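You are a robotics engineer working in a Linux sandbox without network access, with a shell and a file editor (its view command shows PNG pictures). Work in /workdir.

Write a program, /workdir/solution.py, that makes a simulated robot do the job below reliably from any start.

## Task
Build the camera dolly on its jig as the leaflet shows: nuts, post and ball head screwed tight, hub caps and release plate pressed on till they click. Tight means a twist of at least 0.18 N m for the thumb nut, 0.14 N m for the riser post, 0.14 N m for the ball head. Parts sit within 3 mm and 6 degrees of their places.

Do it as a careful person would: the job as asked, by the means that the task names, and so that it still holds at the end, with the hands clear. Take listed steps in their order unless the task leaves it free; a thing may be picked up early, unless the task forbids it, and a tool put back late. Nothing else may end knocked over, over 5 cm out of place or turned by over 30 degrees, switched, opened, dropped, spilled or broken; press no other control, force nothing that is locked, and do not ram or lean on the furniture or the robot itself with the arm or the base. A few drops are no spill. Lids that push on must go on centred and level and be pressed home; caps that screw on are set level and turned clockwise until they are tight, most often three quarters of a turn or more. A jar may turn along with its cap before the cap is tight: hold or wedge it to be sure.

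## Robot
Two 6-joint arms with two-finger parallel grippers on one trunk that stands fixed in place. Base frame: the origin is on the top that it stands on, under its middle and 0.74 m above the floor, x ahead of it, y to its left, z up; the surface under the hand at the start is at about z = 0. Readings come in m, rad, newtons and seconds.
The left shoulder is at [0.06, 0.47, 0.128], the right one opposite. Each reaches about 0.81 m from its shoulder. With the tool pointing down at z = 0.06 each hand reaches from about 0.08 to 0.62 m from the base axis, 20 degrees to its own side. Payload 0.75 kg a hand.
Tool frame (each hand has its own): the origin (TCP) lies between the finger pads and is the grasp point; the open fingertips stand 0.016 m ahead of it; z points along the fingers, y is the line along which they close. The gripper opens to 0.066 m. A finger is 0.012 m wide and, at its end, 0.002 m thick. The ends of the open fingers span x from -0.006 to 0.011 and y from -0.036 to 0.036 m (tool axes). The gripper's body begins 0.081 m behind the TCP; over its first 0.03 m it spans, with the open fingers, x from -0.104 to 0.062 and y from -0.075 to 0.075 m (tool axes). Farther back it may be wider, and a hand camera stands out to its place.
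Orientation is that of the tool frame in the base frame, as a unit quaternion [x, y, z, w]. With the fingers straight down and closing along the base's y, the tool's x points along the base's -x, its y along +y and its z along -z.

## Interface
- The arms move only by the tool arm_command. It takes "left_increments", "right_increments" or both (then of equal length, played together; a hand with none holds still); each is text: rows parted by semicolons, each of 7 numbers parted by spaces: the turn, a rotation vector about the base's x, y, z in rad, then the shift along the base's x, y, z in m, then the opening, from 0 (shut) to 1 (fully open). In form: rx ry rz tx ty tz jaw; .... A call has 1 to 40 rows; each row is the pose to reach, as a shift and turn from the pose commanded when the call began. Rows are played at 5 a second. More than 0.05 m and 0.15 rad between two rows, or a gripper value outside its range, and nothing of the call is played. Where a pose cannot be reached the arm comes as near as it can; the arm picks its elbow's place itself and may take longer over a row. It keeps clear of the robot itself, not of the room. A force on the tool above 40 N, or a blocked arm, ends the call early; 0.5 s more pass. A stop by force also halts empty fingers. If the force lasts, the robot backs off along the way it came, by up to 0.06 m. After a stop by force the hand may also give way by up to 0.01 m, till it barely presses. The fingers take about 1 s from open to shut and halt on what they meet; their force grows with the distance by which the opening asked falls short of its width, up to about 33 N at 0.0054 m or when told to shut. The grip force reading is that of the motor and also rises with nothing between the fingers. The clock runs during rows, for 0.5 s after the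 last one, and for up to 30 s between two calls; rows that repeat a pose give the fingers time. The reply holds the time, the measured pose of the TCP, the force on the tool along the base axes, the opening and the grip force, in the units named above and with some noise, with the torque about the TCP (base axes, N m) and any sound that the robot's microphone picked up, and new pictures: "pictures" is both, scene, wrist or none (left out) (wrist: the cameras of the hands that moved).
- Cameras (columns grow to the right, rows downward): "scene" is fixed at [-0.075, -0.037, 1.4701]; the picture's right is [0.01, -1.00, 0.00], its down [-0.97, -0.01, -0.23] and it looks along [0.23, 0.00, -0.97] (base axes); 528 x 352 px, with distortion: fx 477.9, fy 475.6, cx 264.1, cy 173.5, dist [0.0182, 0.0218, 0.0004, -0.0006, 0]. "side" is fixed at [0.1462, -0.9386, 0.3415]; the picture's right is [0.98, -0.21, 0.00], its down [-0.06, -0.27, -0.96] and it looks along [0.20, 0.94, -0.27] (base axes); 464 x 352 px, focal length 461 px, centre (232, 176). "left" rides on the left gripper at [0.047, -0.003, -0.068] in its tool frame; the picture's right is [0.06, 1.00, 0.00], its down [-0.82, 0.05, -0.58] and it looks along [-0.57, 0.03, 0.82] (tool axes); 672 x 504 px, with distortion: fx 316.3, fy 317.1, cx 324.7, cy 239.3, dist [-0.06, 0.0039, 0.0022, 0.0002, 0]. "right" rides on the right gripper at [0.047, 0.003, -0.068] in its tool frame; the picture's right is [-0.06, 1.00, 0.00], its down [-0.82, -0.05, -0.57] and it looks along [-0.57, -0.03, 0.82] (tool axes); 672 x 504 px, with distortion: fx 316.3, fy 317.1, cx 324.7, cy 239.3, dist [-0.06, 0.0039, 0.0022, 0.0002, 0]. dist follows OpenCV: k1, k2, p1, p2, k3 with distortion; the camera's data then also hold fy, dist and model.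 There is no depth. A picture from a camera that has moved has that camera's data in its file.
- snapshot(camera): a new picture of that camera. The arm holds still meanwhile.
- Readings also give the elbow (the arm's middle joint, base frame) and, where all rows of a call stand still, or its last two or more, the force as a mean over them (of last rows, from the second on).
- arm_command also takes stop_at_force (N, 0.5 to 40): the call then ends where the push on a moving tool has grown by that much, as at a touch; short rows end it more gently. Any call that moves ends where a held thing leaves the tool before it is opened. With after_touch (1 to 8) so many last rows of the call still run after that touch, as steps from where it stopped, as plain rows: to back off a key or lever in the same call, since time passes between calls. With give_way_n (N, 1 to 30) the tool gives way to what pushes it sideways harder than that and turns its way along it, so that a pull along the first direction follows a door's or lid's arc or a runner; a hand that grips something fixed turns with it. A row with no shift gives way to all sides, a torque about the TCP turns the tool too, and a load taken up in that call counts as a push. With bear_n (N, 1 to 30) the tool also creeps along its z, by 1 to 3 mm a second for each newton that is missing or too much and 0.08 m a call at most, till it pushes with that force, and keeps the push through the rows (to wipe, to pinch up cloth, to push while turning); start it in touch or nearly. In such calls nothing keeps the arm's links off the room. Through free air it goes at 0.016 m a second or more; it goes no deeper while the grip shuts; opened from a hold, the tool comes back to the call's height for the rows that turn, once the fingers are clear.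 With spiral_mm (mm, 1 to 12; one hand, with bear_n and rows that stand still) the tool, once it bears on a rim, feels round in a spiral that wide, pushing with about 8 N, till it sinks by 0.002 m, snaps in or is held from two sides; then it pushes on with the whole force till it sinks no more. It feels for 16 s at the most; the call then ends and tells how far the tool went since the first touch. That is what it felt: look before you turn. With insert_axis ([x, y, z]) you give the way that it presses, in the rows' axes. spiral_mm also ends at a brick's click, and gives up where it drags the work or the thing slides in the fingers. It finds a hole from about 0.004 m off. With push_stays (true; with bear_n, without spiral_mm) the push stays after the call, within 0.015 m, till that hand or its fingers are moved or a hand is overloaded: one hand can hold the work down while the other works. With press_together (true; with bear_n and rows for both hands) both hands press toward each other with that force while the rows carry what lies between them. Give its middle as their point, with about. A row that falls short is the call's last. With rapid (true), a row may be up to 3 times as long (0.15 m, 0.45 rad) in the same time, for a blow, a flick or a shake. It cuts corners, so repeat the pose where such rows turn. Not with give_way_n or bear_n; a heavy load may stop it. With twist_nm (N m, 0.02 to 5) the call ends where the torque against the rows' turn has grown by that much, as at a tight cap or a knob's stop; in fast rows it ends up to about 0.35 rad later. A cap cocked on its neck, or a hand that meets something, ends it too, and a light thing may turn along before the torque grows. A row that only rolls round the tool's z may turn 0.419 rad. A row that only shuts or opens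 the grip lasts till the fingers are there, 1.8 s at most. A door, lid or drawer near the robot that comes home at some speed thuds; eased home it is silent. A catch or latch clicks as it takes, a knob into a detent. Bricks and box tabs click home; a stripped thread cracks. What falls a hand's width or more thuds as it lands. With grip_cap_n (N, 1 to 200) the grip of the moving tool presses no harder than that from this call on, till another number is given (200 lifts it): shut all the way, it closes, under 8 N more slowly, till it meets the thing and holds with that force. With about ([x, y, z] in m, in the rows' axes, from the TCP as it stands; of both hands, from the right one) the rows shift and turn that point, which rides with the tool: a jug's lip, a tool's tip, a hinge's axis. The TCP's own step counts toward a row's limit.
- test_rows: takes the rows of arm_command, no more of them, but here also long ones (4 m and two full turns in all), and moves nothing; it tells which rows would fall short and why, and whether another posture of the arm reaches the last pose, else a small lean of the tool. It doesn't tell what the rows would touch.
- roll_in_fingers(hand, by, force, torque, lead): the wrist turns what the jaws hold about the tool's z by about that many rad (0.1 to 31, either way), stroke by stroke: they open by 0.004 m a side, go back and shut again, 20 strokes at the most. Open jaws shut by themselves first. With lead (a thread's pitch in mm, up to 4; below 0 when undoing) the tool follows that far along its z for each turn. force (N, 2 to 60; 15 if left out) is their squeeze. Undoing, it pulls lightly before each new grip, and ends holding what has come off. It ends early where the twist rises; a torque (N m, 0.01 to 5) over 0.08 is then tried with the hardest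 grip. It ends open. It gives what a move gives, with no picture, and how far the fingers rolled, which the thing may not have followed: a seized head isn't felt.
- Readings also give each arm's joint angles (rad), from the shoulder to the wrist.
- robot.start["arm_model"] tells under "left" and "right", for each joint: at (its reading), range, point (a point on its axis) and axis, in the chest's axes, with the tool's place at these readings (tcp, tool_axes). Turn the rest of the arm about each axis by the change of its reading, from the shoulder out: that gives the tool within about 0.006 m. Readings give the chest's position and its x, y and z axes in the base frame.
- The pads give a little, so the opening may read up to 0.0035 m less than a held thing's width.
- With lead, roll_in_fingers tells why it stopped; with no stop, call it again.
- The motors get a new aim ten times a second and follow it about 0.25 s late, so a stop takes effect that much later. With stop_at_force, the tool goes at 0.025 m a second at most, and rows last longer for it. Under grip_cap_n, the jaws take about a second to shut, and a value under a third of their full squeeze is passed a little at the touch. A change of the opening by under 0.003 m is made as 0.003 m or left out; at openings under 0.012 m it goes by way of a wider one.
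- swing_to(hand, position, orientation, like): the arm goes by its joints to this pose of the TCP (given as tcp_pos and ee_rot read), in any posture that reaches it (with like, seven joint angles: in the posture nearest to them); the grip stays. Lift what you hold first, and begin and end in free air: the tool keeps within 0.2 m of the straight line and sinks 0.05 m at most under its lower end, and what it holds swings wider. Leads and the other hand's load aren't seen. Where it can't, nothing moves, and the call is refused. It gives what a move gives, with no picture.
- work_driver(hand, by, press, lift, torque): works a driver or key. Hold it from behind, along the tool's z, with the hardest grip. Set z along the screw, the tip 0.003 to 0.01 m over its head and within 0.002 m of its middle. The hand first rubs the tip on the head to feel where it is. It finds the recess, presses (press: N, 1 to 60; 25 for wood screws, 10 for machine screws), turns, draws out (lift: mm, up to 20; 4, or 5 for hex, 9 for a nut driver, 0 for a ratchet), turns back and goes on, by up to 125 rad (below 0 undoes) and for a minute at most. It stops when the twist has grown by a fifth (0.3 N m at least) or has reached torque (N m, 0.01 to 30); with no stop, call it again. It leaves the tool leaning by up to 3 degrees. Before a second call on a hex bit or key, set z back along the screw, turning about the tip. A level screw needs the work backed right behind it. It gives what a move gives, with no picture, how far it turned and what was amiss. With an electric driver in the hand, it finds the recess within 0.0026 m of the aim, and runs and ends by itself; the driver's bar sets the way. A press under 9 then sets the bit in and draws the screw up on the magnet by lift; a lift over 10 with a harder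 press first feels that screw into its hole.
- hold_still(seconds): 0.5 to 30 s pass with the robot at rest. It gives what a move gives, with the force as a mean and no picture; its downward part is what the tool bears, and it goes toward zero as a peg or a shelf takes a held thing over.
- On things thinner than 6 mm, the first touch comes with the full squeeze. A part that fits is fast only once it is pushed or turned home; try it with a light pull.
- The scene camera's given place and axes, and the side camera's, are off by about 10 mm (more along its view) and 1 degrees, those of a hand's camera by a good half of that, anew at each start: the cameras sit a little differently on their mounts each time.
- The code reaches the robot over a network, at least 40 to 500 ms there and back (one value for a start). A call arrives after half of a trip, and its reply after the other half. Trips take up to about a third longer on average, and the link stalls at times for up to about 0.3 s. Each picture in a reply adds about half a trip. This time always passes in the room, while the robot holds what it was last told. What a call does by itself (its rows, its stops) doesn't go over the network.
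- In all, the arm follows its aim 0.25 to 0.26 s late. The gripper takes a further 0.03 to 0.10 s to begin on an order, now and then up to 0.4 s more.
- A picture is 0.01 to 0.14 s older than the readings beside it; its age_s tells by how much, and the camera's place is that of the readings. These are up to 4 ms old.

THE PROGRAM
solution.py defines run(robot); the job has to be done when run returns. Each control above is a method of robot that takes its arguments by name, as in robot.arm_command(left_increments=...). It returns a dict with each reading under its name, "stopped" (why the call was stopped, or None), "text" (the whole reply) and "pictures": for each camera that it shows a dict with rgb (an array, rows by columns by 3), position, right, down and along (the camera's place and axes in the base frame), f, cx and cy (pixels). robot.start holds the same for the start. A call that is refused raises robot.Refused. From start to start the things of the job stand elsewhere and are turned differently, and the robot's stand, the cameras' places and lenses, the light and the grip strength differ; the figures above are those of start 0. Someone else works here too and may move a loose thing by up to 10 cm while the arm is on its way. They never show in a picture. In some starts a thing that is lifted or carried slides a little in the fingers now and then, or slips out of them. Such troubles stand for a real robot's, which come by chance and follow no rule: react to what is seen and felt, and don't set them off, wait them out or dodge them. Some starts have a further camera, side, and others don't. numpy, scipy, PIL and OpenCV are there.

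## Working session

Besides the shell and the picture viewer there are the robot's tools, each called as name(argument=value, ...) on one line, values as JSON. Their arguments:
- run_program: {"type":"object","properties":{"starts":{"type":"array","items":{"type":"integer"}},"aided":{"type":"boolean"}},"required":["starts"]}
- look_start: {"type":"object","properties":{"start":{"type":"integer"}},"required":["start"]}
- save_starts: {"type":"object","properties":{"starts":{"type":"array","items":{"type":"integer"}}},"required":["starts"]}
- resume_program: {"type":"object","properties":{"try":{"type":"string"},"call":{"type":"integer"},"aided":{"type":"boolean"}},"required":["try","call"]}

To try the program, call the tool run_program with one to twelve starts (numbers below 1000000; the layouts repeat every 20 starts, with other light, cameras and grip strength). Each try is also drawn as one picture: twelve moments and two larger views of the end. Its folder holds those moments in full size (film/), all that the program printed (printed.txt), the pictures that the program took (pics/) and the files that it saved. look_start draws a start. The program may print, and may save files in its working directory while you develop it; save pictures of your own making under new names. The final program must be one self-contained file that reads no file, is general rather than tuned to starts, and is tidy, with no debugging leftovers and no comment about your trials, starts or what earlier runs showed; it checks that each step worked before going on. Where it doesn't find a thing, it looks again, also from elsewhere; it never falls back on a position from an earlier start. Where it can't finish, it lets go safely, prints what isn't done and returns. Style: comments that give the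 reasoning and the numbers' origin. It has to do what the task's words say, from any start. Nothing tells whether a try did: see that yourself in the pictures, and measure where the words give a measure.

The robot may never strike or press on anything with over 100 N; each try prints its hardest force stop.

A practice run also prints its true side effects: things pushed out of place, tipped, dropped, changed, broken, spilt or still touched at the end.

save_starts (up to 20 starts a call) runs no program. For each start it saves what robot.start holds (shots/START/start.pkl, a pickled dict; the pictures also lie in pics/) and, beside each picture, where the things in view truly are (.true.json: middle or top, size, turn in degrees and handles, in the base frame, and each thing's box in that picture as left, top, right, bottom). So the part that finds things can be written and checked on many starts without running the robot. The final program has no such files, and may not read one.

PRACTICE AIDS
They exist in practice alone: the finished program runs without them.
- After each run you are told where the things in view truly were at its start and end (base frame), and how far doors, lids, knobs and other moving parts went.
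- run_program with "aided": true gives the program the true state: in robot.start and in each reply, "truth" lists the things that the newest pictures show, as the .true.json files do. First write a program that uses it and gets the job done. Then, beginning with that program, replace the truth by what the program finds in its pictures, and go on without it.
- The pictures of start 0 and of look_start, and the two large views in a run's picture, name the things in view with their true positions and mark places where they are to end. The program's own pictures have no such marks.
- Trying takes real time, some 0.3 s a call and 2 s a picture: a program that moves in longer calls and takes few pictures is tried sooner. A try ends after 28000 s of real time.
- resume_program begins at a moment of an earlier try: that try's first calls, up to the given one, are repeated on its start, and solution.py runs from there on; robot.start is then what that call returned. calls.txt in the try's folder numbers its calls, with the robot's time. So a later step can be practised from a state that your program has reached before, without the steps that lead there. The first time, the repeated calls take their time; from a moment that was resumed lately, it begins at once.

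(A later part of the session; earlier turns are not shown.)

```bash
cd /workdir; ls; wc -l src/*; cat src/a_head.py; cat src/e_arm.py
```

```text
dev
pics
runs
shots
solution.py
src
src_015
start0
v
    85 src/a_head.py
   173 src/b_view.py
   149 src/c_shape.py
   135 src/d_fit.py
   337 src/e_arm.py
   111 src/f_kind.py
   376 src/g_scene.py
   180 src/h_plan.py
   403 src/i_build.py
  1949 total
"""Builds the camera dolly."""
import collections
import itertools

import cv2
import numpy as np
from scipy.spatial import ConvexHull
from scipy.spatial.transform import Rotation

cv2.setNumThreads(1)
MM = 1e-3
DEG = np.pi / 180
EX, EY, EZ = np.eye(3)


# ---------------------------------------------------------------------------------------------
# Poses (4 x 4 matrices)
# ---------------------------------------------------------------------------------------------

def rot(v):
    """The rotation matrix of a rotation vector."""
    return cv2.Rodrigues(np.array(v, float))[0]


def rotvec(R):
    return Rotation.from_matrix(R).as_rotvec()


def pose(R=np.eye(3), p=(0, 0, 0)):
    T = np.eye(4)
    T[:3, :3], T[:3, 3] = R, p
    return T


def inv(T):
    return pose(T[:3, :3].T, -T[:3, :3].T @ T[:3, 3])


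def carry(T, points):
    return np.asarray(points, float) @ T[:3, :3].T + T[:3, 3]


def shifted(T, by):
    return pose(T[:3, :3], T[:3, 3] + by)


def nudged(T, step):
    """T shifted by step[:3] and turned about its own origin by step[3:], in the outer axes."""
    return pose(rot(step[3:]) @ T[:3, :3], T[:3, 3] + step[:3])


def gap(A, B):
    """The step that nudges B onto A."""
    return np.concatenate([A[:3, 3] - B[:3, 3], rotvec(A[:3, :3] @ B[:3, :3].T)])


def norm(v):
    return float(np.sqrt(np.dot(v, v)))


def unit(v):
    return np.asarray(v, float) / (norm(v) + 1e-12)


def angle(a, b):
    return float(np.arccos(np.clip(unit(a) @ unit(b), -1, 1)))


def skew(v):
    return np.array([[0, -v[2], v[1]], [v[2], 0, -v[0]], [-v[1], v[0], 0]])


def axes(z, y):
    """The rotation with that z axis whose y axis comes nearest to y."""
    z = unit(z)
    y = unit(y - z * (z @ y))
    return np.array([skew(y) @ z, y, z]).T


def turn_onto(a, b):
    """The least rotation that takes direction a to direction b."""
    return rot(unit(skew(a) @ b) * angle(a, b))


DOWN = axes(-EZ, EY)


# ---------------------------------------------------------------------------------------------
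# An arm: kinematics, self-calibration and motion
# ---------------------------------------------------------------------------------------------

class Trouble(Exception):
    """A step didn't work out."""


OPEN = 66 * MM
PAD = np.array([0, 0, 12]) * MM
# The camera's nominal place on the tool, as given for the left hand; the right is its mirror.
CAMERA_AXES = np.array([[0.0595, -0.8167, -0.574], [0.9982, 0.0487, 0.0345], [0, -0.575, 0.818]])
CAMERA_AT = np.array([47, -3, -68.4]) * MM
# Each motor stops short of its aim by its friction, and sags under its load (rad per N m).
# Measured on moves through free air; the shoulder's friction grows with its load.
FRICTION = np.array([2.8, 7, 8.5, 2, 4.5, 6]) * 1e-3
FRICTION_PER_LOAD = np.array([0, 1.7, 0, 0, 0, 0]) * 1e-3
SAG = np.array([0, 3.7, 2.2, 18, 18, 0]) * 1e-3
# What calibration finds, with its spread beforehand: six joint offsets, six joints' give under
# load, the camera's shift and turn on the tool, and the base's shift and turn on the mat.
CALIBRATION_SPREAD = np.r_[[0.012] * 3, [0.04] * 3, 1e-4, 1e-3, 2e-3, 6e-3, 6e-3, 3e-3,
                           [5 * MM] * 3, [0.4 * DEG] * 3, 0.06, 0.06, 1 * MM, 2e-3, 2e-3, 0.05]
MODEL_ERROR = np.r_[[0.35 * MM] * 3, [0.08 * DEG] * 3]      # what the calibrated model leaves


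class Arm:
    """Joint angles q are those that the motors read; tool(q) is where the tool truly is."""

    def __init__(self, robot, name):
        self.robot, self.name = robot, name
        self.side = 1 if name == 'left' else -1
        model, joints = robot.start['arm_model'][name], [0, 1, 3, 4, 5, 6]
        points = np.array(model['point'])
        self.shoulder = points[1] + robot.start['chest position']
        self.upper, self.fore = norm(points[3] - points[1]), norm(points[5] - points[3])
        self.hand = norm(model['tcp'] - points[5])
        reach = points[3] - points[1]
        self.crook = np.arctan2(norm(reach[:2]), reach[2]) - model['at'][1]
        self.sense = np.array([-self.side, 1, 1, -self.side, 1, -self.side])
        self.limits = np.array(model['range'])[joints]
        mirror = np.diag([1, self.side, 1])
        u, _, vt = np.linalg.svd(mirror @ CAMERA_AXES @ np.diag([self.side, 1, 1]))
        self.nominal_camera = pose(u @ vt, mirror @ CAMERA_AT)
        self.gain = colour_gain(robot.start['pictures'][name]['rgb'])
        # Until the mat has been seen, take it to lie under the hands' starting height.
        self.first_guess = np.zeros(24)
        self.first_guess[18] = -robot.start[name + '_tcp_pos'][0]
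        self.set_calibration(self.first_guess)
        self.cov = np.diag(CALIBRATION_SPREAD ** 2)
        self.sightings = []
        self.jaw, self.clicked = OPEN, False
        self.held = self.grasp = self.grip = None     # a part, how it was taken, its pose in the tool
        self.take(robot.start)
        self.aim = self.q.copy()

    # -- kinematics ---------------------------------------------------------------------------

    def chain(self, q):
        """The tool's pose in the base frame, and each joint's point and axis."""
        a = q * self.sense
        R0 = rot(EZ * a[0])
        elbow = self.shoulder + R0 @ rot(EY * (a[1] + self.crook))[:, 2] * self.upper
        R2 = R0 @ rot(EY * (a[1] + a[2]))
        wrist = elbow + R2[:, 2] * self.fore
        R3 = R2 @ rot(EZ * a[3])
        R5 = R3 @ rot(EY * a[4]) @ rot(EZ * a[5])
        points = np.array([self.shoulder, self.shoulder, elbow, wrist, wrist, wrist])
        hinges = np.array([EZ, R0[:, 1], R0[:, 1], R2[:, 2], R3[:, 1], R5[:, 2]])
        return pose(R5, wrist + R5[:, 2] * self.hand), points, hinges * self.sense[:, None]

    def unchain(self, T):
        """The joint angles (elbow up, wrist bent down) of a pose in the base frame, or None."""
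        W = T[:3, 3] - T[:3, 2] * self.hand - self.shoulder
        c = (W @ W - self.upper ** 2 - self.fore ** 2) / (2 * self.upper * self.fore)
        if abs(c) > 1:
            return None
        bend = np.arccos(c)
        lean = (np.arctan2(norm(W[:2]), W[2])
                - np.arctan2(self.fore * np.sin(bend), self.upper + self.fore * c))
        swing = np.arctan2(W[1], W[0])
        M = (rot(EZ * swing) @ rot(EY * (lean + bend))).T @ T[:3, :3]
        return self.sense * [swing, lean - self.crook, bend + self.crook,
                             np.arctan2(M[1, 2], M[0, 2]), np.arccos(np.clip(M[2, 2], -1, 1)),
                             np.arctan2(M[2, 1], -M[2, 0])]

    def load(self, q):
        """The joints' torques from the arm's own weight, taken as three lumps of 7 to 8 N."""
        T, points, hinges = self.chain(q)
        lumps = np.array([points[1:3].mean(0), points[2:4].mean(0), carry(T, [-0.01, 0, -0.11])])
        weights = np.array([7.8, 6.9, 7.8]) * (np.arange(6)[:, None] < [2, 4, 6])
        lever = weights @ lumps - weights.sum(1)[:, None] * points
        return hinges[:, 1] * lever[:, 0] - hinges[:, 0] * lever[:, 1]

    def set_calibration(self, x):
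        self.calibration = x
        self.offsets, self.give = x[:6], x[6:12]
        self.camera = nudged(self.nominal_camera, x[12:18])
        self.base = self.foot = nudged(np.eye(4), x[18:])

    def tool(self, q=None):
        q = self.q if q is None else q
        return self.base @ self.chain(q + self.offsets + self.give * self.load(q))[0]

    def solve(self, T, margin=0.04):
        """The readings at which the tool truly has that pose, or None if out of range."""
        q = self.unchain(inv(self.base) @ T)
        if q is None:
            return None
        q = q - self.offsets
        q = q - self.give * self.load(q)
        ok = np.all((q > self.limits[:, 0] + margin) & (q < self.limits[:, 1] - margin))
        # A straight elbow or wrist would leave the motors' way in doubt.
        return q if ok and q[2] > self.crook + 0.1 and q[4] > 0.25 else None

    def roll(self, q):
        """The wrist's angle about the tool's z: clockwise, seen from behind the fingers."""
        return q[5] * self.sense[5]

    def overreach(self, T):
        """The level shift that the wrist would need for the elbow to keep a bend of 0.5 rad.
        Straighter than that, half a millimetre in the aim moves the hand by several in height."""
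        W = T[:3, 3] - T[:3, 2] * self.hand - carry(self.base, self.shoulder)
        span = np.sqrt(max(((self.upper + self.fore) * np.cos(0.25)) ** 2 - W[2] ** 2, 0))
        return unit(W * [1, 1, 0]) * min(span - norm(W[:2]), 0)

    def drawn_in(self, T):
        return shifted(T, self.overreach(T))

    def leaned(self, T, most=12 * DEG, pivot=PAD):
        """T leaned about a point of the tool as far as the arm's reach calls for, or may be."""
        pivot = carry(T, pivot)
        lever = T[:3, 3] - T[:3, 2] * self.hand - pivot
        turn = np.cross(lever, self.overreach(T)) / (lever @ lever)
        R = rot(unit(turn) * min(norm(turn), most))
        return pose(R, pivot - R @ pivot) @ T

    def body(self, q, width):
        """The shapes and poses of fingers, hand and forearm."""
        T, points, _ = self.chain(q + self.offsets + self.give * self.load(q))
        forearm = pose(turn_onto(EZ, points[3] - points[2]), points[2])
        return [*fingers(self.base @ T, width), (HAND, self.base @ T),
                (FOREARM, self.base @ forearm)]

    # -- calibration --------------------------------------------------------------------------

    def camera_model(self, q):
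        """The camera's pose at these readings and its slope by the calibration values."""
        load = self.load(q)
        T, points, hinges = self.chain(q + self.offsets + self.give * load)
        T, points, hinges = self.foot @ T, carry(self.foot, points), hinges @ self.foot[:3, :3].T
        C = T @ self.camera
        J = np.zeros((6, 24))
        J[:, :6] = np.r_[np.cross(hinges, C[:3, 3] - points).T, hinges.T]
        J[:, 6:12] = J[:, :6] * load
        J[:3, 12:15] = J[3:, 15:18] = T[:3, :3]
        J[:, 18:] = np.eye(6)
        J[:3, 21:] = -skew(C[:3, 3] - self.foot[:3, 3])
        return C, J

    def calibrate(self):
        for _ in range(3 if len(self.sightings) < 8 else 1):
            H = np.diag(CALIBRATION_SPREAD ** -2)
            b = H @ (self.first_guess - self.calibration)
            for q, seen, weight in self.sightings:
                C, J = self.camera_model(q)
                H, b = H + J.T @ weight @ J, b + J.T @ weight @ gap(seen, C)
            self.cov = np.linalg.inv(H)
            self.set_calibration(self.calibration + self.cov @ b)

    def locate(self, view, free):
        """Finds where in the mat's frame a view was taken. One taken with the arm free of
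        contact also adds to the calibration."""
        expected, J = self.camera_model(view.q)
        cov = J @ self.cov @ J.T + np.diag((MODEL_ERROR * (1.5 if free else 6)) ** 2)
        view.T, view.on_grid, lines = expected, False, view.grid_points()
        unsure = np.any(np.sqrt(cov.diagonal()) > np.repeat([3 * MM, 0.7 * DEG], 3))
        if lines is not None and (not unsure or len(lines[0]) > 500):
            clear = not unsure or (view.lock_on_grid(*lines[:2])
                                   and view.pick_cell(*lines, expected, cov))
            info = view.fit_grid(*lines[:2], cov) if clear else None
            miss = gap(view.T, expected)
            view.on_grid = info is not None and miss @ np.linalg.solve(cov, miss) < 60
            trace('   view', self.name, len(lines[0]), view.on_grid, miss * 1e3)
            if not view.on_grid:
                view.T = expected
            elif free and np.linalg.eigvalsh(info * np.outer(MODEL_ERROR, MODEL_ERROR))[0] > 0.1:
                weight = np.linalg.inv(np.linalg.inv(info) + np.diag(MODEL_ERROR ** 2))
                self.sightings.append((view.q, view.T, weight))
                self.calibrate()
        view.tool = view.T @ inv(self.camera)
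        # What the calibration leaves unexplained holds for the moves near this view too.
        self.base = shifted(self.base, gap(view.tool, self.tool(view.q))[:3])

    # -- readings and motion ------------------------------------------------------------------

    def take(self, reply):
        """Notes a reply's readings. The angles come in steps of 1.5 mrad and the TCP to 0.1 mm,
        so the TCP sharpens them."""
        get = lambda what: reply[f'{self.name}_{what}']
        q = np.delete(get('joint angles'), 2)
        T, points, hinges = self.chain(q)
        J = np.cross(hinges, T[:3, 3] - points).T
        self.q = q + J.T @ np.linalg.solve(J @ J.T + 0.015 * np.eye(3), get('tcp_pos') - T[:3, 3])
        self.width, self.force = get('gripper_width'), np.array(get('contact_force'))
        self.reply, self.fresh = reply, (reply.get('pictures') or {}).get(self.name)
        self.twist = -T[:3, 2] @ get('moment')      # what the wrist spends on turning clockwise
        self.clicked |= any(line.startswith('heard') and ('snap' in line or 'click' in line)
                            for line in reply.get('text', '').splitlines())
        if self.held:
            self.held.T = self.tool() @ self.grip

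    def call(self, control, **arguments):
        try:
            self.take(getattr(self.robot, control)(**arguments))
        except self.robot.Refused as refusal:
            raise Trouble(f'the {self.name} arm refused a move: {refusal}') from None

    def view(self, free=True):
        """The picture that came with the last reply, or else a new one."""
        if self.fresh is None:
            self.play([self.aim], picture=True)
        view, self.fresh = View(self.fresh, self.gain), None
        view.arm, view.q, view.width = self, self.q, self.width
        self.locate(view, free)
        return view

    def aim_for(self, q, heading):
        """The motors' aim that brings them to q while they turn the ways given (-1 to 1)."""
        load = self.load(q)
        friction = FRICTION + FRICTION_PER_LOAD * np.abs(load)
        return q - SAG * load + heading * friction

    def play(self, aims, picture=False, **options):
        """Sends the motors through these aims, a row each. Returns why they stopped, if so."""
        for first in range(0, len(aims), 40):
            start, rows = self.chain(self.aim)[0], []
            for aim in aims[first:first + 40]:
                step = gap(self.chain(aim)[0], start)
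                rows.append(' '.join('%.6f' % v for v in (*step[3:], *step[:3], self.jaw / OPEN)))
            self.call('arm_command', **{self.name + '_increments': ';'.join(rows)}, **options,
                      pictures='wrist' if picture and first + 40 >= len(aims) else 'none')
            self.aim = aim
            note(self)
            stop = self.reply['stopped'] or ('out of reach' in self.reply['text'] and 'no reach')
            if stop:
                trace('   stop', stop)
                self.resync()
                return stop
        return None

    def expect(self, stop):
        if stop:
            raise Trouble(f'the {self.name} arm was stopped: {stop}')

    def swing(self, aim):
        """Sets the motors' aim outright, which rows (being increments) cannot."""
        T = self.chain(aim)[0]
        self.call('swing_to', hand=self.name, position=T[:3, 3].tolist(),
                  orientation=Rotation.from_matrix(T[:3, :3]).as_quat().tolist(),
                  like=np.insert(aim, 2, 0).tolist())
        self.aim = aim

    def resync(self):
        self.swing(self.aim_for(self.q, 0))

    def aims_along(self, path):
        """Aims for a path of readings, with each motor led by its friction."""
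        aims, heading = [], np.zeros(6)
        for q, step in zip(path, np.diff([self.q, *path], axis=0)):
            heading = np.clip(heading + step / 0.8e-3, -1, 1)
            aims.append(self.aim_for(q, heading))
        return aims

    def follow(self, path, picture=False, **options):
        """A picture is older than its readings, so the arm first comes to rest for it."""
        aims, rows, last = self.aims_along(path), [], self.aim
        for aim in aims:
            step = gap(self.chain(aim)[0], self.chain(last)[0])
            n = int(max(norm(step[:3]) / 0.046, norm(step[3:]) / 0.14)) + 1
            rows += [last + (aim - last) * k / n for k in range(1, n + 1)]
            last = aim
        return self.play(rows + [last] * 2 * picture, picture, **options)

    def slide(self, *legs, **options):
        """Goes straight from pose to pose. A leg is a pose and the most that a row may shift."""
        path, start = [], self.tool()
        for end, step in legs:
            way = gap(end, start)
            n = int(max(norm(way[:3]) / step, norm(way[3:]) / (6 * step))) + 1
            path += [self.solve(nudged(start, way * k / n)) for k in range(1, n + 1)]
            start = end
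        if any(q is None for q in path) or np.abs(np.diff([self.q, *path], axis=0)).max() > 0.6:
            raise Trouble('a straight move is out of reach')
        self.expect(self.follow(path, **options))

    def set_jaw(self, width, **options):
        """Works the fingers. The aim is put where the arm is, lest it creep on meanwhile."""
        self.jaw = min(width, OPEN)
        self.expect(self.play([self.aim_for(self.q, 0)] * 4, **options))

    def roll_to(self, angle, rate, **options):
        """Rolls the wrist alone, by at most rate a row."""
        by = angle - self.roll(self.aim)
        n = int(abs(by) / rate) + 1
        return self.play([self.aim + np.eye(6)[5] * self.sense[5] * by * k / n
                          for k in range(1, n + 1)], **options)

    def push(self, direction):
        """The force with which the tool is read to push that way."""
        return -self.force @ direction

    def bear(self, direction, by):
        """Moves the aim on along a direction, beyond what the tool touches."""
        T, points, hinges = self.chain(self.aim)
        J = np.r_[np.cross(hinges, T[:3, 3] - points).T, hinges.T]
        step = J.T @ np.linalg.solve(J @ J.T + 1e-5 * np.eye(6), np.r_[direction * by, 0, 0, 0])
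        return self.play([self.aim + step * k / 2 for k in (1, 2, 2)])

    def joint_path(self, start, end):
        n = int(np.max(np.abs(end - start) / [0.07, 0.07, 0.09, 0.13, 0.13, 0.13])) + 1
        return [start + (end - start) * k / n for k in range(1, n + 1)]

    def settle(self, T, across, along):
        """Each move ends a little off, at random. This corrects the pads' place if it is off by
        more than given across the fingers or along them. It spares the elbow, which sticks."""
        share = np.array([1, 1, 0.3, 1, 1, 0])
        for _ in range(4):
            miss = carry(T, PAD) - carry(self.tool(), PAD)
            trace('   settle', -miss * 1e3)
            if norm(miss @ T[:3, :2]) < across and abs(miss @ T[:3, 2]) < along:
                return
            tool, points, hinges = self.chain(self.q)
            J = np.cross(hinges, carry(tool, PAD) - points).T * share
            step = share * (J.T @ np.linalg.solve(J @ J.T + 1e-3 * np.eye(3), miss))
            self.expect(self.follow([self.q + step] * 2))
```

```bash
cd /workdir; cat src/i_build.py
```

```text
# ---------------------------------------------------------------------------------------------
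# Handling
# ---------------------------------------------------------------------------------------------

FULL_GRIP, LIGHT_GRIP = 200, 12     # N; a light grip slips on a round part before it overtightens
ROLL_END = 2.95                     # the wrist rolls 3.05 rad each way
QUICK_ROLL = 0.41                   # the most that a row may roll
ROLL_STIFFNESS = 13                 # N m for each rad that the wrist lags its aim
HARDEST_PUSH = 38                   # N, just short of the robot's own stop
LEADS = {NUTS: 1 * MM, POSTS: 1.5 * MM, HEADS: 1.5 * MM}


class Builder(Planner):
    @property
    def clicked(self):
        return any(arm.clicked for arm in self.arms)

    def lose(self, part):
        self.parts.remove(part)
        self.last_seen[part.kind] = part.middle
        raise Trouble(f'a {part.kind.name} is not where it was')

    def holds(self, arm):
        """The pads give by up to 3.5 mm."""
        return -4.5 * MM < arm.width - arm.grasp.width < 2 * MM

    def look_in_hand(self, view):
        """A part between the pads may shift along them and pitch, but hardly otherwise."""
        arm, part, R = view.arm, view.arm.held, view.tool[:3, :3]
        part.T = view.tool @ arm.grip
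        L = np.block([[R, -skew(part.T[:3, 3] - carry(view.tool, PAD)) @ R], [0 * R, R]])
        L = L * np.r_[np.array([2, 0.5, 2]) * MM, np.array([1, 3, 1.5]) * DEG]
        if not (self.holds(arm) and self.track(part, [view], L @ L.T, 6 * L @ L.T)):
            raise Trouble(f'the {part.kind.name} in the fingers cannot be made out')
        arm.grip = inv(view.tool) @ part.T
        trace('   grip', gap(arm.grip @ arm.grasp.T, np.eye(4)) * 1e3)

    def look_at_seat(self, views, seat):
        self.track_deck(views)
        if seat.bearer is not self.deck:
            cov = spread(0.7, 0.3, 0.3, 1.5)
            self.track(seat.bearer, views, cov, 4 * cov)

    def grab(self, part, way):
        """Looks at a part from close by and, unless it lies otherwise than the way was planned
        for, closes the fingers on it."""
        arm, grasp = way.arm, way.grasp
        self.park(self.other(arm))
        arm.jaw = min(grasp.width + 2 * way.slack, OPEN)
        self.travel(arm, self.backed(arm, way.tool), picture=True)
        if not self.track_lying(part, self.picture(arm)):
            self.lose(part)
        tool = arm.leaned(part.T @ way.turn @ grasp.T, 4 * DEG)
        change = gap(tool, way.tool)
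        if norm(change[:3]) > 8 * MM or norm(change[3:]) > 10 * DEG:
            return False
        self.failures[arm, grasp] += 1
        arm.slide((self.backed(arm, tool, 18 * MM), 10 * MM), (tool, 5 * MM))
        arm.settle(tool, 1.6 * MM, 1.8 * MM)
        arm.set_jaw(0, grip_cap_n=FULL_GRIP)
        trace('  grabbed w %.1f of %.1f' % (arm.width * 1e3, grasp.width * 1e3), gap(arm.tool(), tool) * 1e3, arm.force)
        # The fingers centre the part between them; otherwise it stays where it was seen.
        off = (tool[:3, 3] - arm.tool()[:3, 3]) @ tool[:3, :3] * [1, 0, 1]
        arm.held, arm.grasp, arm.grip = part, grasp, shifted(inv(tool) @ part.T @ way.turn, off)
        if not self.holds(arm):
            raise Trouble(f'the fingers closed to {arm.width / MM:.0f} mm on a {part.kind.name}')
        self.failures[arm, grasp] -= 1
        return True

    def lift(self, arm):
        """Lifts a part straight up or, if something hangs over it, first out from under that."""
        part, things, tool = arm.held, self.obstacles(arm, arm.held), arm.tool()
        movers = [(part.shape, part.T), *fingers(tool, arm.width)]

        def ease(shift):
            stages = [shift * k / 4 for k in (1, 2, 3, 4)]
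            stages += [shift + EZ * up for up in np.arange(6, 60, 6) * MM]
            return np.mean([min(3 * MM, 3 * room) for room in (
                self.room([(shape, shifted(T, by)) for shape, T in movers], things, 2 * MM)
                for by in stages)]) - norm(shift[:2]) / 300

        shifts = [EZ * 28 * MM]
        if ease(shifts[0]) < 2.8 * MM:
            shifts += [spin @ np.array([aside, 0, up]) * MM for spin in SPINS[::2]
                       for aside, up in ((12, 20), (25, 12), (45, 10))]
        arm.slide((arm.leaned(shifted(tool, max(shifts, key=ease))), 7 * MM))

    def back_off(self, arm):
        """Draws the empty fingers back and returns a view of where they were."""
        arm.slide((self.backed(arm, arm.tool(), 12 * MM, 0), 6 * MM),
                  (self.backed(arm, arm.tool()), 12 * MM), picture=True)
        return self.picture(arm)

    def let_go(self, arm):
        slack, _ = self.elbow_room(arm, arm.grasp, arm.tool(),
                                   self.obstacles(arm, arm.held, other_arm=False))
        arm.held, width = None, max(arm.width, arm.grasp.width)
        arm.set_jaw(width + 2 * max(slack, 3 * MM), grip_cap_n=FULL_GRIP)
        return self.back_off(arm)

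    def set_down(self, arm, place):
        part, grasp = arm.held, arm.grasp
        way = self.way_at(arm, grasp, part, place, setting_down=True)
        if way is None:
            raise Trouble(f'the {part.kind.name} cannot be set down there')
        self.travel(arm, arm.leaned(shifted(way.tool, EZ * HOVER)), picture=True)
        view = self.picture(arm)
        self.look_in_hand(view)
        around = place[:3, 3] * [1, 1, 0] + EZ * MAT_Z + np.concatenate(
            [rod((d, 0)) for d in (20, 40, 60)])
        around = around[(ground(around, -3 * MM) > 0)
                        & in_sight(view, around, [(part.shape, part.T)])]
        x, y = view.project(around).astype(int).T
        if (~greenish(cv2.medianBlur(view.rgb, 15))[y, x]).sum() > 8:
            self.taken.append(place[:3, 3] * [1, 1, 0])
            raise Trouble('something lies where a part was to be set down')
        place = place @ way.turn
        tipped = place if grasp.tip is None else rested(part.shape, place @ grasp.tip)
        tool = arm.leaned(tipped @ inv(arm.grip), 4 * DEG)
        arm.slide((arm.leaned(shifted(tool, EZ * 10 * MM)), 10 * MM),
                  (shifted(tool, -EZ * 1.5 * MM), 3 * MM))
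        trace('  down', gap(arm.tool(), tool) * 1e3, arm.force)
        view = self.let_go(arm)
        part.T = place
        if not self.track_lying(part, view):
            self.lose(part)

    def fetch(self, seat, arms):
        """Gets a part for a seat into a hand that can put it on. Returns that arm."""
        kind, part = seat.kind, None
        for _ in range(8):
            known = sum(p.kind is kind for p in self.parts)
            if known < COUNTS[kind] and (kind in self.last_seen or not self.loose(kind)):
                self.search(kind, self.last_seen.pop(kind, None))
            begun = [p for p in self.loose(kind) if seat.bears(p) or p is part]
            part, way, place = self.plan(seat, begun or self.loose(kind), arms)
            if self.grab(part, way):
                if place is not None or not seat.bears(part):
                    self.lift(way.arm)
                if place is None:
                    return way.arm
                self.set_down(way.arm, place)
        raise Trouble(f'no {kind.name} could be got ready')

    # -- putting on ---------------------------------------------------------------------------

    def stir(self, arm, seat, tool, radius):
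        """Circles and twists the part about where the tool's pose given would have it."""
        R, lead, legs = seat.T[:3, :3], carry(tool, arm.grip[:3, 3]), []
        for k in range(1, 17):
            a, size = k * np.pi / 4, min(k / 3, 1, (16 - k) / 4)
            twist = rot(R[:, 2] * 3 * DEG * size * np.sin(1.5 * a))
            round_about = R @ [np.cos(a), np.sin(a), 0] * radius * size
            legs.append((pose(twist, lead - twist @ lead + round_about) @ tool, 12 * MM))
        arm.slide(*legs)

    def slide_on(self, arm, seat, turn):
        """Slides the part in hand on: first just past the entry, so that it bears only lightly
        if it misses, and then all the way. Returns if it went as far as it should."""
        part, deepest = arm.held, seat.stop - 3 * MM

        def tool_at(out):
            return self.tool_for(arm, seat, turn, out, 2.5 * DEG)

        def out():
            return seat.offset(part.T)[1]

        for depth in sorted({max(seat.entry - 4.5 * MM, deepest), deepest}, reverse=True):
            enough = max(depth + 2.5 * MM, seat.stop + 1.5 * MM)
            if out() > enough:
                lead_in = [(tool_at(seat.entry + 4 * MM), 5 * MM)] * (not seat.bears(part))
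                arm.slide(*lead_in, (tool_at(depth), 3 * MM))
                trace('  pushed', carry(inv(seat.T), part.T[:3, 3]) * 1e3, np.array(seat.offset(part.T)) * 1e3, arm.force)
            for radius in (1.4 * MM, 2.6 * MM):
                if out() > enough:      # it is caught on an edge
                    self.stir(arm, seat, tool_at(max(out() - 4.5 * MM, deepest)), radius)
                    trace('  stirred', carry(inv(seat.T), part.T[:3, 3]) * 1e3, np.array(seat.offset(part.T)) * 1e3, arm.force)
            if out() > enough:
                return False
        return True

    def tool_for(self, arm, seat, turn, out, lean):
        """The tool's pose that has the part in hand so far out from its seat."""
        tool = seat.out(out) @ turn @ inv(arm.grip)
        return arm.leaned(tool, lean, carry(inv(tool), seat.out(out)[:3, 3]))

    def insert(self, arm, seat):
        """Lines the part in hand up with its seat, as both are seen, and slides it on."""
        part = arm.held
        if seat.bears(part):
            turn = inv(seat.T) @ part.T
            upright = turn_onto(turn[:3, 2], EZ * np.sign(turn[2, 2])) @ turn[:3, :3]
            turn = pose(upright) if part.kind.torque else min(
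                part.kind.turns, key=lambda t: norm(gap(t, turn)[3:]))
            if self.slide_on(arm, seat, turn):
                return
        way = self.way_on(arm, arm.grasp, part, seat)
        if way is None:
            raise Trouble(f'the {part.kind.name} cannot be brought to its place')
        for _ in range(3):
            off, out, _ = seat.offset(part.T)
            if off < 6 * MM and out < seat.entry + 5 * MM:
                away = seat.T[:3, 2] * (seat.entry + 8 * MM - out)
                arm.slide((arm.leaned(shifted(arm.tool(), away), 2 * DEG), 5 * MM))
            self.travel(arm, self.tool_for(arm, seat, way.turn, seat.entry + 14 * MM, 12 * DEG),
                        picture=True)
            view = self.picture(arm)
            self.look_in_hand(view)
            self.look_at_seat([view], seat)
            if self.slide_on(arm, seat, way.turn):
                return
        raise Trouble(f'the {part.kind.name} does not go on')

    def regrip(self, arm, seat, out, force):
        """Opens the fingers, rolls them back as far as the part's shape lets, and shuts them
        about the stud's axis again. Returns the friction that the wrist read meanwhile."""
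        part, arm.held = arm.held, None
        square, axis = not part.kind.round, seat.T[:3, 2]
        part.T = pose(turn_onto(part.T[:3, 2], axis) @ part.T[:3, :3], seat.out(out)[:3, 3])
        back = arm.roll(arm.q) + ROLL_END
        back = back // (np.pi / 2) * np.pi / 2 if square else back
        R = rot(axis * back) @ turn_onto(arm.tool()[:3, 2], -axis) @ arm.tool()[:3, :3]
        # The fingers hold it a little nearer to its foot while it is still high on the thread,
        # which leaves them room for error both ways.
        tool = pose(R, seat.out(out / 2 + arm.grasp.T[2, 3])[:3, 3])
        tool, tolerance = arm.leaned(tool, 4.5 * DEG), 2.2 * MM + out / 3
        arm.set_jaw(OPEN if square else arm.grasp.width + 12 * MM)
        if square:      # its corners would catch the fingers
            arm.slide((self.backed(arm, arm.tool(), 18 * MM), 9 * MM))
        arm.expect(arm.roll_to(arm.roll(arm.q) - back, QUICK_ROLL))
        friction, miss = -arm.twist, gap(tool, arm.tool())
        if square or norm(miss[3:]) > 1.5 * DEG:
            arm.slide((tool, 6 * MM))
        for _ in range(3):
            arm.settle(tool, 1.8 * MM, tolerance)
            trace('   regrip friction %.2f' % friction, gap(arm.tool(), tool) * 1e3, arm.force, 'bend %.2f' % (arm.q[2] - arm.crook))
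            arm.set_jaw(0, grip_cap_n=force)
            trace('   w %.1f' % (arm.width * 1e3), gap(arm.tool(), tool)[:3] * 1e3, arm.force, '%.2f' % arm.twist)
            if (abs(arm.width - arm.grasp.width) < 4.5 * MM
                    and abs(gap(tool, arm.tool())[:3] @ axis) < tolerance + 1 * MM):
                arm.held, arm.grip = part, inv(arm.tool()) @ part.T
                return friction
            arm.set_jaw(OPEN if square else arm.grasp.width + 12 * MM)
        self.back_off(arm)
        raise Trouble(f'the {part.kind.name} cannot be gripped on its stud')

    def tighten(self, arm, torque, friction):
        """Turns on by small steps to half as much again as the torque asked, which allows for
        the reading's errors, or until the fingers slip. Returns if the part is tight."""
        best, since, end = 0, 0, min(arm.roll(arm.q) + 0.5, ROLL_END)
        while best < 1.45 * torque and since < 6 and arm.roll(arm.aim) < end:
            step = np.clip((1.65 * torque + friction - arm.twist) / ROLL_STIFFNESS, 0.012, 0.03)
            arm.expect(arm.roll_to(arm.roll(arm.aim) + step, 0.03))
            trace('   tighten %.3f lag %.3f twist %.2f' % (arm.roll(arm.q), arm.roll(arm.aim - arm.q), arm.twist))
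            growing = arm.twist - friction > best + 0.01 or best < 0.6 * torque
            best, since = max(best, arm.twist - friction), 0 if growing else since + 1
        return best > 1.2 * torque

    def screw(self, arm, seat):
        """Turns the part down in strokes until it is snug, and then tightens it."""
        kind, out, frictions = seat.kind, seat.offset(arm.held.T)[1], []
        arm.expect(arm.play([arm.aim], grip_cap_n=LIGHT_GRIP))
        for _ in range(13):
            start = arm.roll(arm.q)
            stop = arm.roll_to(ROLL_END, QUICK_ROLL if kind.round else 0.12,
                               twist_nm=0.12 if kind.round else 0.08)
            out = max(out - LEADS[kind] * (arm.roll(arm.q) - start) / 2 / np.pi, 0)
            snug = bool(stop) and 'torque' in stop
            trace('  stroke %.2f to %.2f twist %.2f out %.1f' % (start, arm.roll(arm.q), arm.twist, out * 1e3), snug, arm.force, 'w %.1f' % (arm.width * 1e3))
            frictions.append(self.regrip(arm, seat, out, FULL_GRIP if snug else LIGHT_GRIP))
            if snug:
                if self.tighten(arm, kind.torque, np.clip(np.median(frictions), 0, 0.08)):
                    return
                arm.expect(arm.play([arm.aim], grip_cap_n=LIGHT_GRIP))
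        raise Trouble(f'the {kind.name} does not get tight')

    def press(self, arm, onward, brace=None):
        """Pushes harder and harder until there is a click."""
        for _ in range(25):
            if self.clicked or arm.push(onward) > HARDEST_PUSH - 2:
                break
            if brace and arm.push(onward) > brace.push(-onward) + 8:
                brace.bear(-onward, 2 * MM)
                trace('   brace', brace.tool()[:3, 3] * 1e3, brace.force)
            stop = arm.bear(onward, min(2.5, (HARDEST_PUSH - arm.push(onward)) / 4) * MM)
            trace('   press', arm.tool()[:3, 3] * 1e3, arm.force, self.clicked, 'w %.1f' % (arm.width * 1e3))
            if stop:
                break
        arm.play([arm.aim_for(arm.q, 0)] * 2)

    def press_cap(self, arm, seat):
        """The push that a cap takes can slide the mat, so the other hand pushes back, with a
        fingertip each side of the far wheel's hub."""
        brace, inward = self.other(arm), seat.T[:3, 2]
        face = seat.T[:3, 3] - inward * 2 * abs(seat.on_bearer[0, 3])
        R = axes(unit(inward - 1.2 * EZ), np.cross(inward, EZ))
        R = R if R[2, 0] > 0 else R @ rot(EZ * np.pi)
        tool = pose(R, face - R @ np.array([9, 0, 16]) * MM)
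        brace.jaw = 26 * MM
        self.travel(brace, shifted(tool, -inward * 25 * MM))
        try:
            brace.slide((shifted(tool, inward * 2 * MM), 5 * MM))
            trace('  braced', gap(brace.tool(), tool) * 1e3, brace.force)
            self.press(arm, -inward, brace)
        finally:
            brace.slide((shifted(tool, -inward * 25 * MM), 8 * MM))

    def press_plate(self, arm, part):
        """Gripping fingers would land on the clamp's stops, so the plate is pressed from above,
        with a fingertip each side of its screw. Returns a view of it afterwards."""
        top = carry(part.T, EZ * 9 * MM)
        R = turn_onto(arm.tool()[:3, 2], -EZ) @ arm.tool()[:3, :3]
        tool = pose(R, top - R @ np.array([3, 0, 16]) * MM)
        arm.jaw = 18 * MM
        arm.slide((shifted(tool, EZ * 14 * MM), 6 * MM), (shifted(tool, -EZ * 3 * MM), 4 * MM))
        trace('  on plate', gap(arm.tool(), tool) * 1e3, arm.force, self.clicked)
        self.press(arm, -EZ)
        return self.back_off(arm)

    def inspect(self, part, seat, view, good):
        """Checks a part's pose on its seat. One view tells depth poorly, so two more are taken
        before the part is given up."""
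        views, cov = [view], spread(1.5, 1.5, 1.5, 3)
        for again in (False, True):
            if again:
                views += self.look_round(part.middle, 0.15)
            self.look_at_seat(views, seat)
            found = self.track(part, views, cov, 4 * cov)
            trace('inspect', part.kind.name, np.array(seat.offset(part.T)) * [1e3, 1e3, 1 / DEG], self.clicked)
            if found and good(part):
                return
        if not found:
            self.lose(part)
        raise Trouble(f'the {part.kind.name} is not home')

    def mount(self, seat, arms):
        """Puts a part on a seat, makes it fast and checks it. Returns the part."""
        kind = seat.kind
        for arm in self.arms:
            arm.clicked = False
        for _ in range(6):
            try:
                self.empty_hands(seat)
                arm = self.fetch(seat, arms)
                part = arm.held
                self.insert(arm, seat)
                if kind.torque:
                    self.screw(arm, seat)
                elif kind is CAPS and not self.clicked:
                    self.press_cap(arm, seat)
                view = self.let_go(arm)
                if kind is PLATES and not self.clicked:
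                    self.inspect(part, seat, view, seat.rests)
                    view = self.press_plate(arm, part)
                self.inspect(part, seat, view, seat.is_home)
                if kind in (CAPS, PLATES) and not self.clicked:
                    raise Trouble(f'the {kind.name} did not click')
                part.mounted = True
                return part
            except Trouble as trouble:
                print(f'{kind.name}: {trouble}')
                trace('TROUBLE', trouble)
        self.empty_hands(seat)
        raise Trouble(f'a {kind.name} could not be put on')

    def empty_hands(self, seat):
        """Lets go of a part where it is borne already, and otherwise sets it down on the mat."""
        for arm in self.arms:
            part = arm.held
            if part is None:
                continue
            arm.set_jaw(0, grip_cap_n=FULL_GRIP)
            if arm.width < 3 * MM:
                arm.held = None
                self.parts.remove(part)
                self.last_seen[part.kind] = part.middle
            elif seat.bears(part) or abs(rested(part.shape, part.T)[2, 3] - part.T[2, 3]) < 4 * MM:
                self.let_go(arm)
            else:
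                ways = [(self.way_at(arm, arm.grasp, part, T, setting_down=True), T)
                        for T in self.places(part, part.kind.rests)]
                ways = [(way.cost, k, T) for k, (way, T) in enumerate(ways) if way]
                if not ways:
                    raise Trouble(f'there is nowhere to set the {part.kind.name} down')
                self.set_down(arm, min(ways)[2])

    def build(self):
        """The leaflet's steps. The far seats come first, as fewer parts can be got to them."""
        deck, ends, across = self.deck, (STUD_X, -STUD_X), rot(EZ * 90 * DEG)
        axles = [self.mount(Seat(AXLES, deck, pose(across, [x, 0, CHANNEL_Z]), 27.5), self.arms)
                 for x in ends]
        for x in ends:
            self.mount(Seat(NUTS, deck, pose(p=[x, 0, CHANNEL_Z + 16 * MM]), 11.5, 7), self.arms)
        for kind, x, entry, stop in ((WHEELS, 35, 32.3, 0), (CAPS, 57.3, 10, 3)):
            for axle, arm in itertools.product(axles, self.arms):
                outward = EX * np.sign(axle.T[1, 0]) * arm.side
                T = pose(axes(outward, EY), (outward * x + EZ * 8) * MM)
                self.mount(Seat(kind, axle, T, entry, stop), [arm])
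        post = self.mount(Seat(POSTS, deck, pose(p=EZ * DECK_Z), 8.5, 6), self.arms)
        head = self.mount(Seat(HEADS, post, pose(p=EZ * 36 * MM), 8, 6), self.arms)
        self.mount(Seat(PLATES, head, pose(p=EZ * 52.5 * MM), 4, 1.5), self.arms)
```

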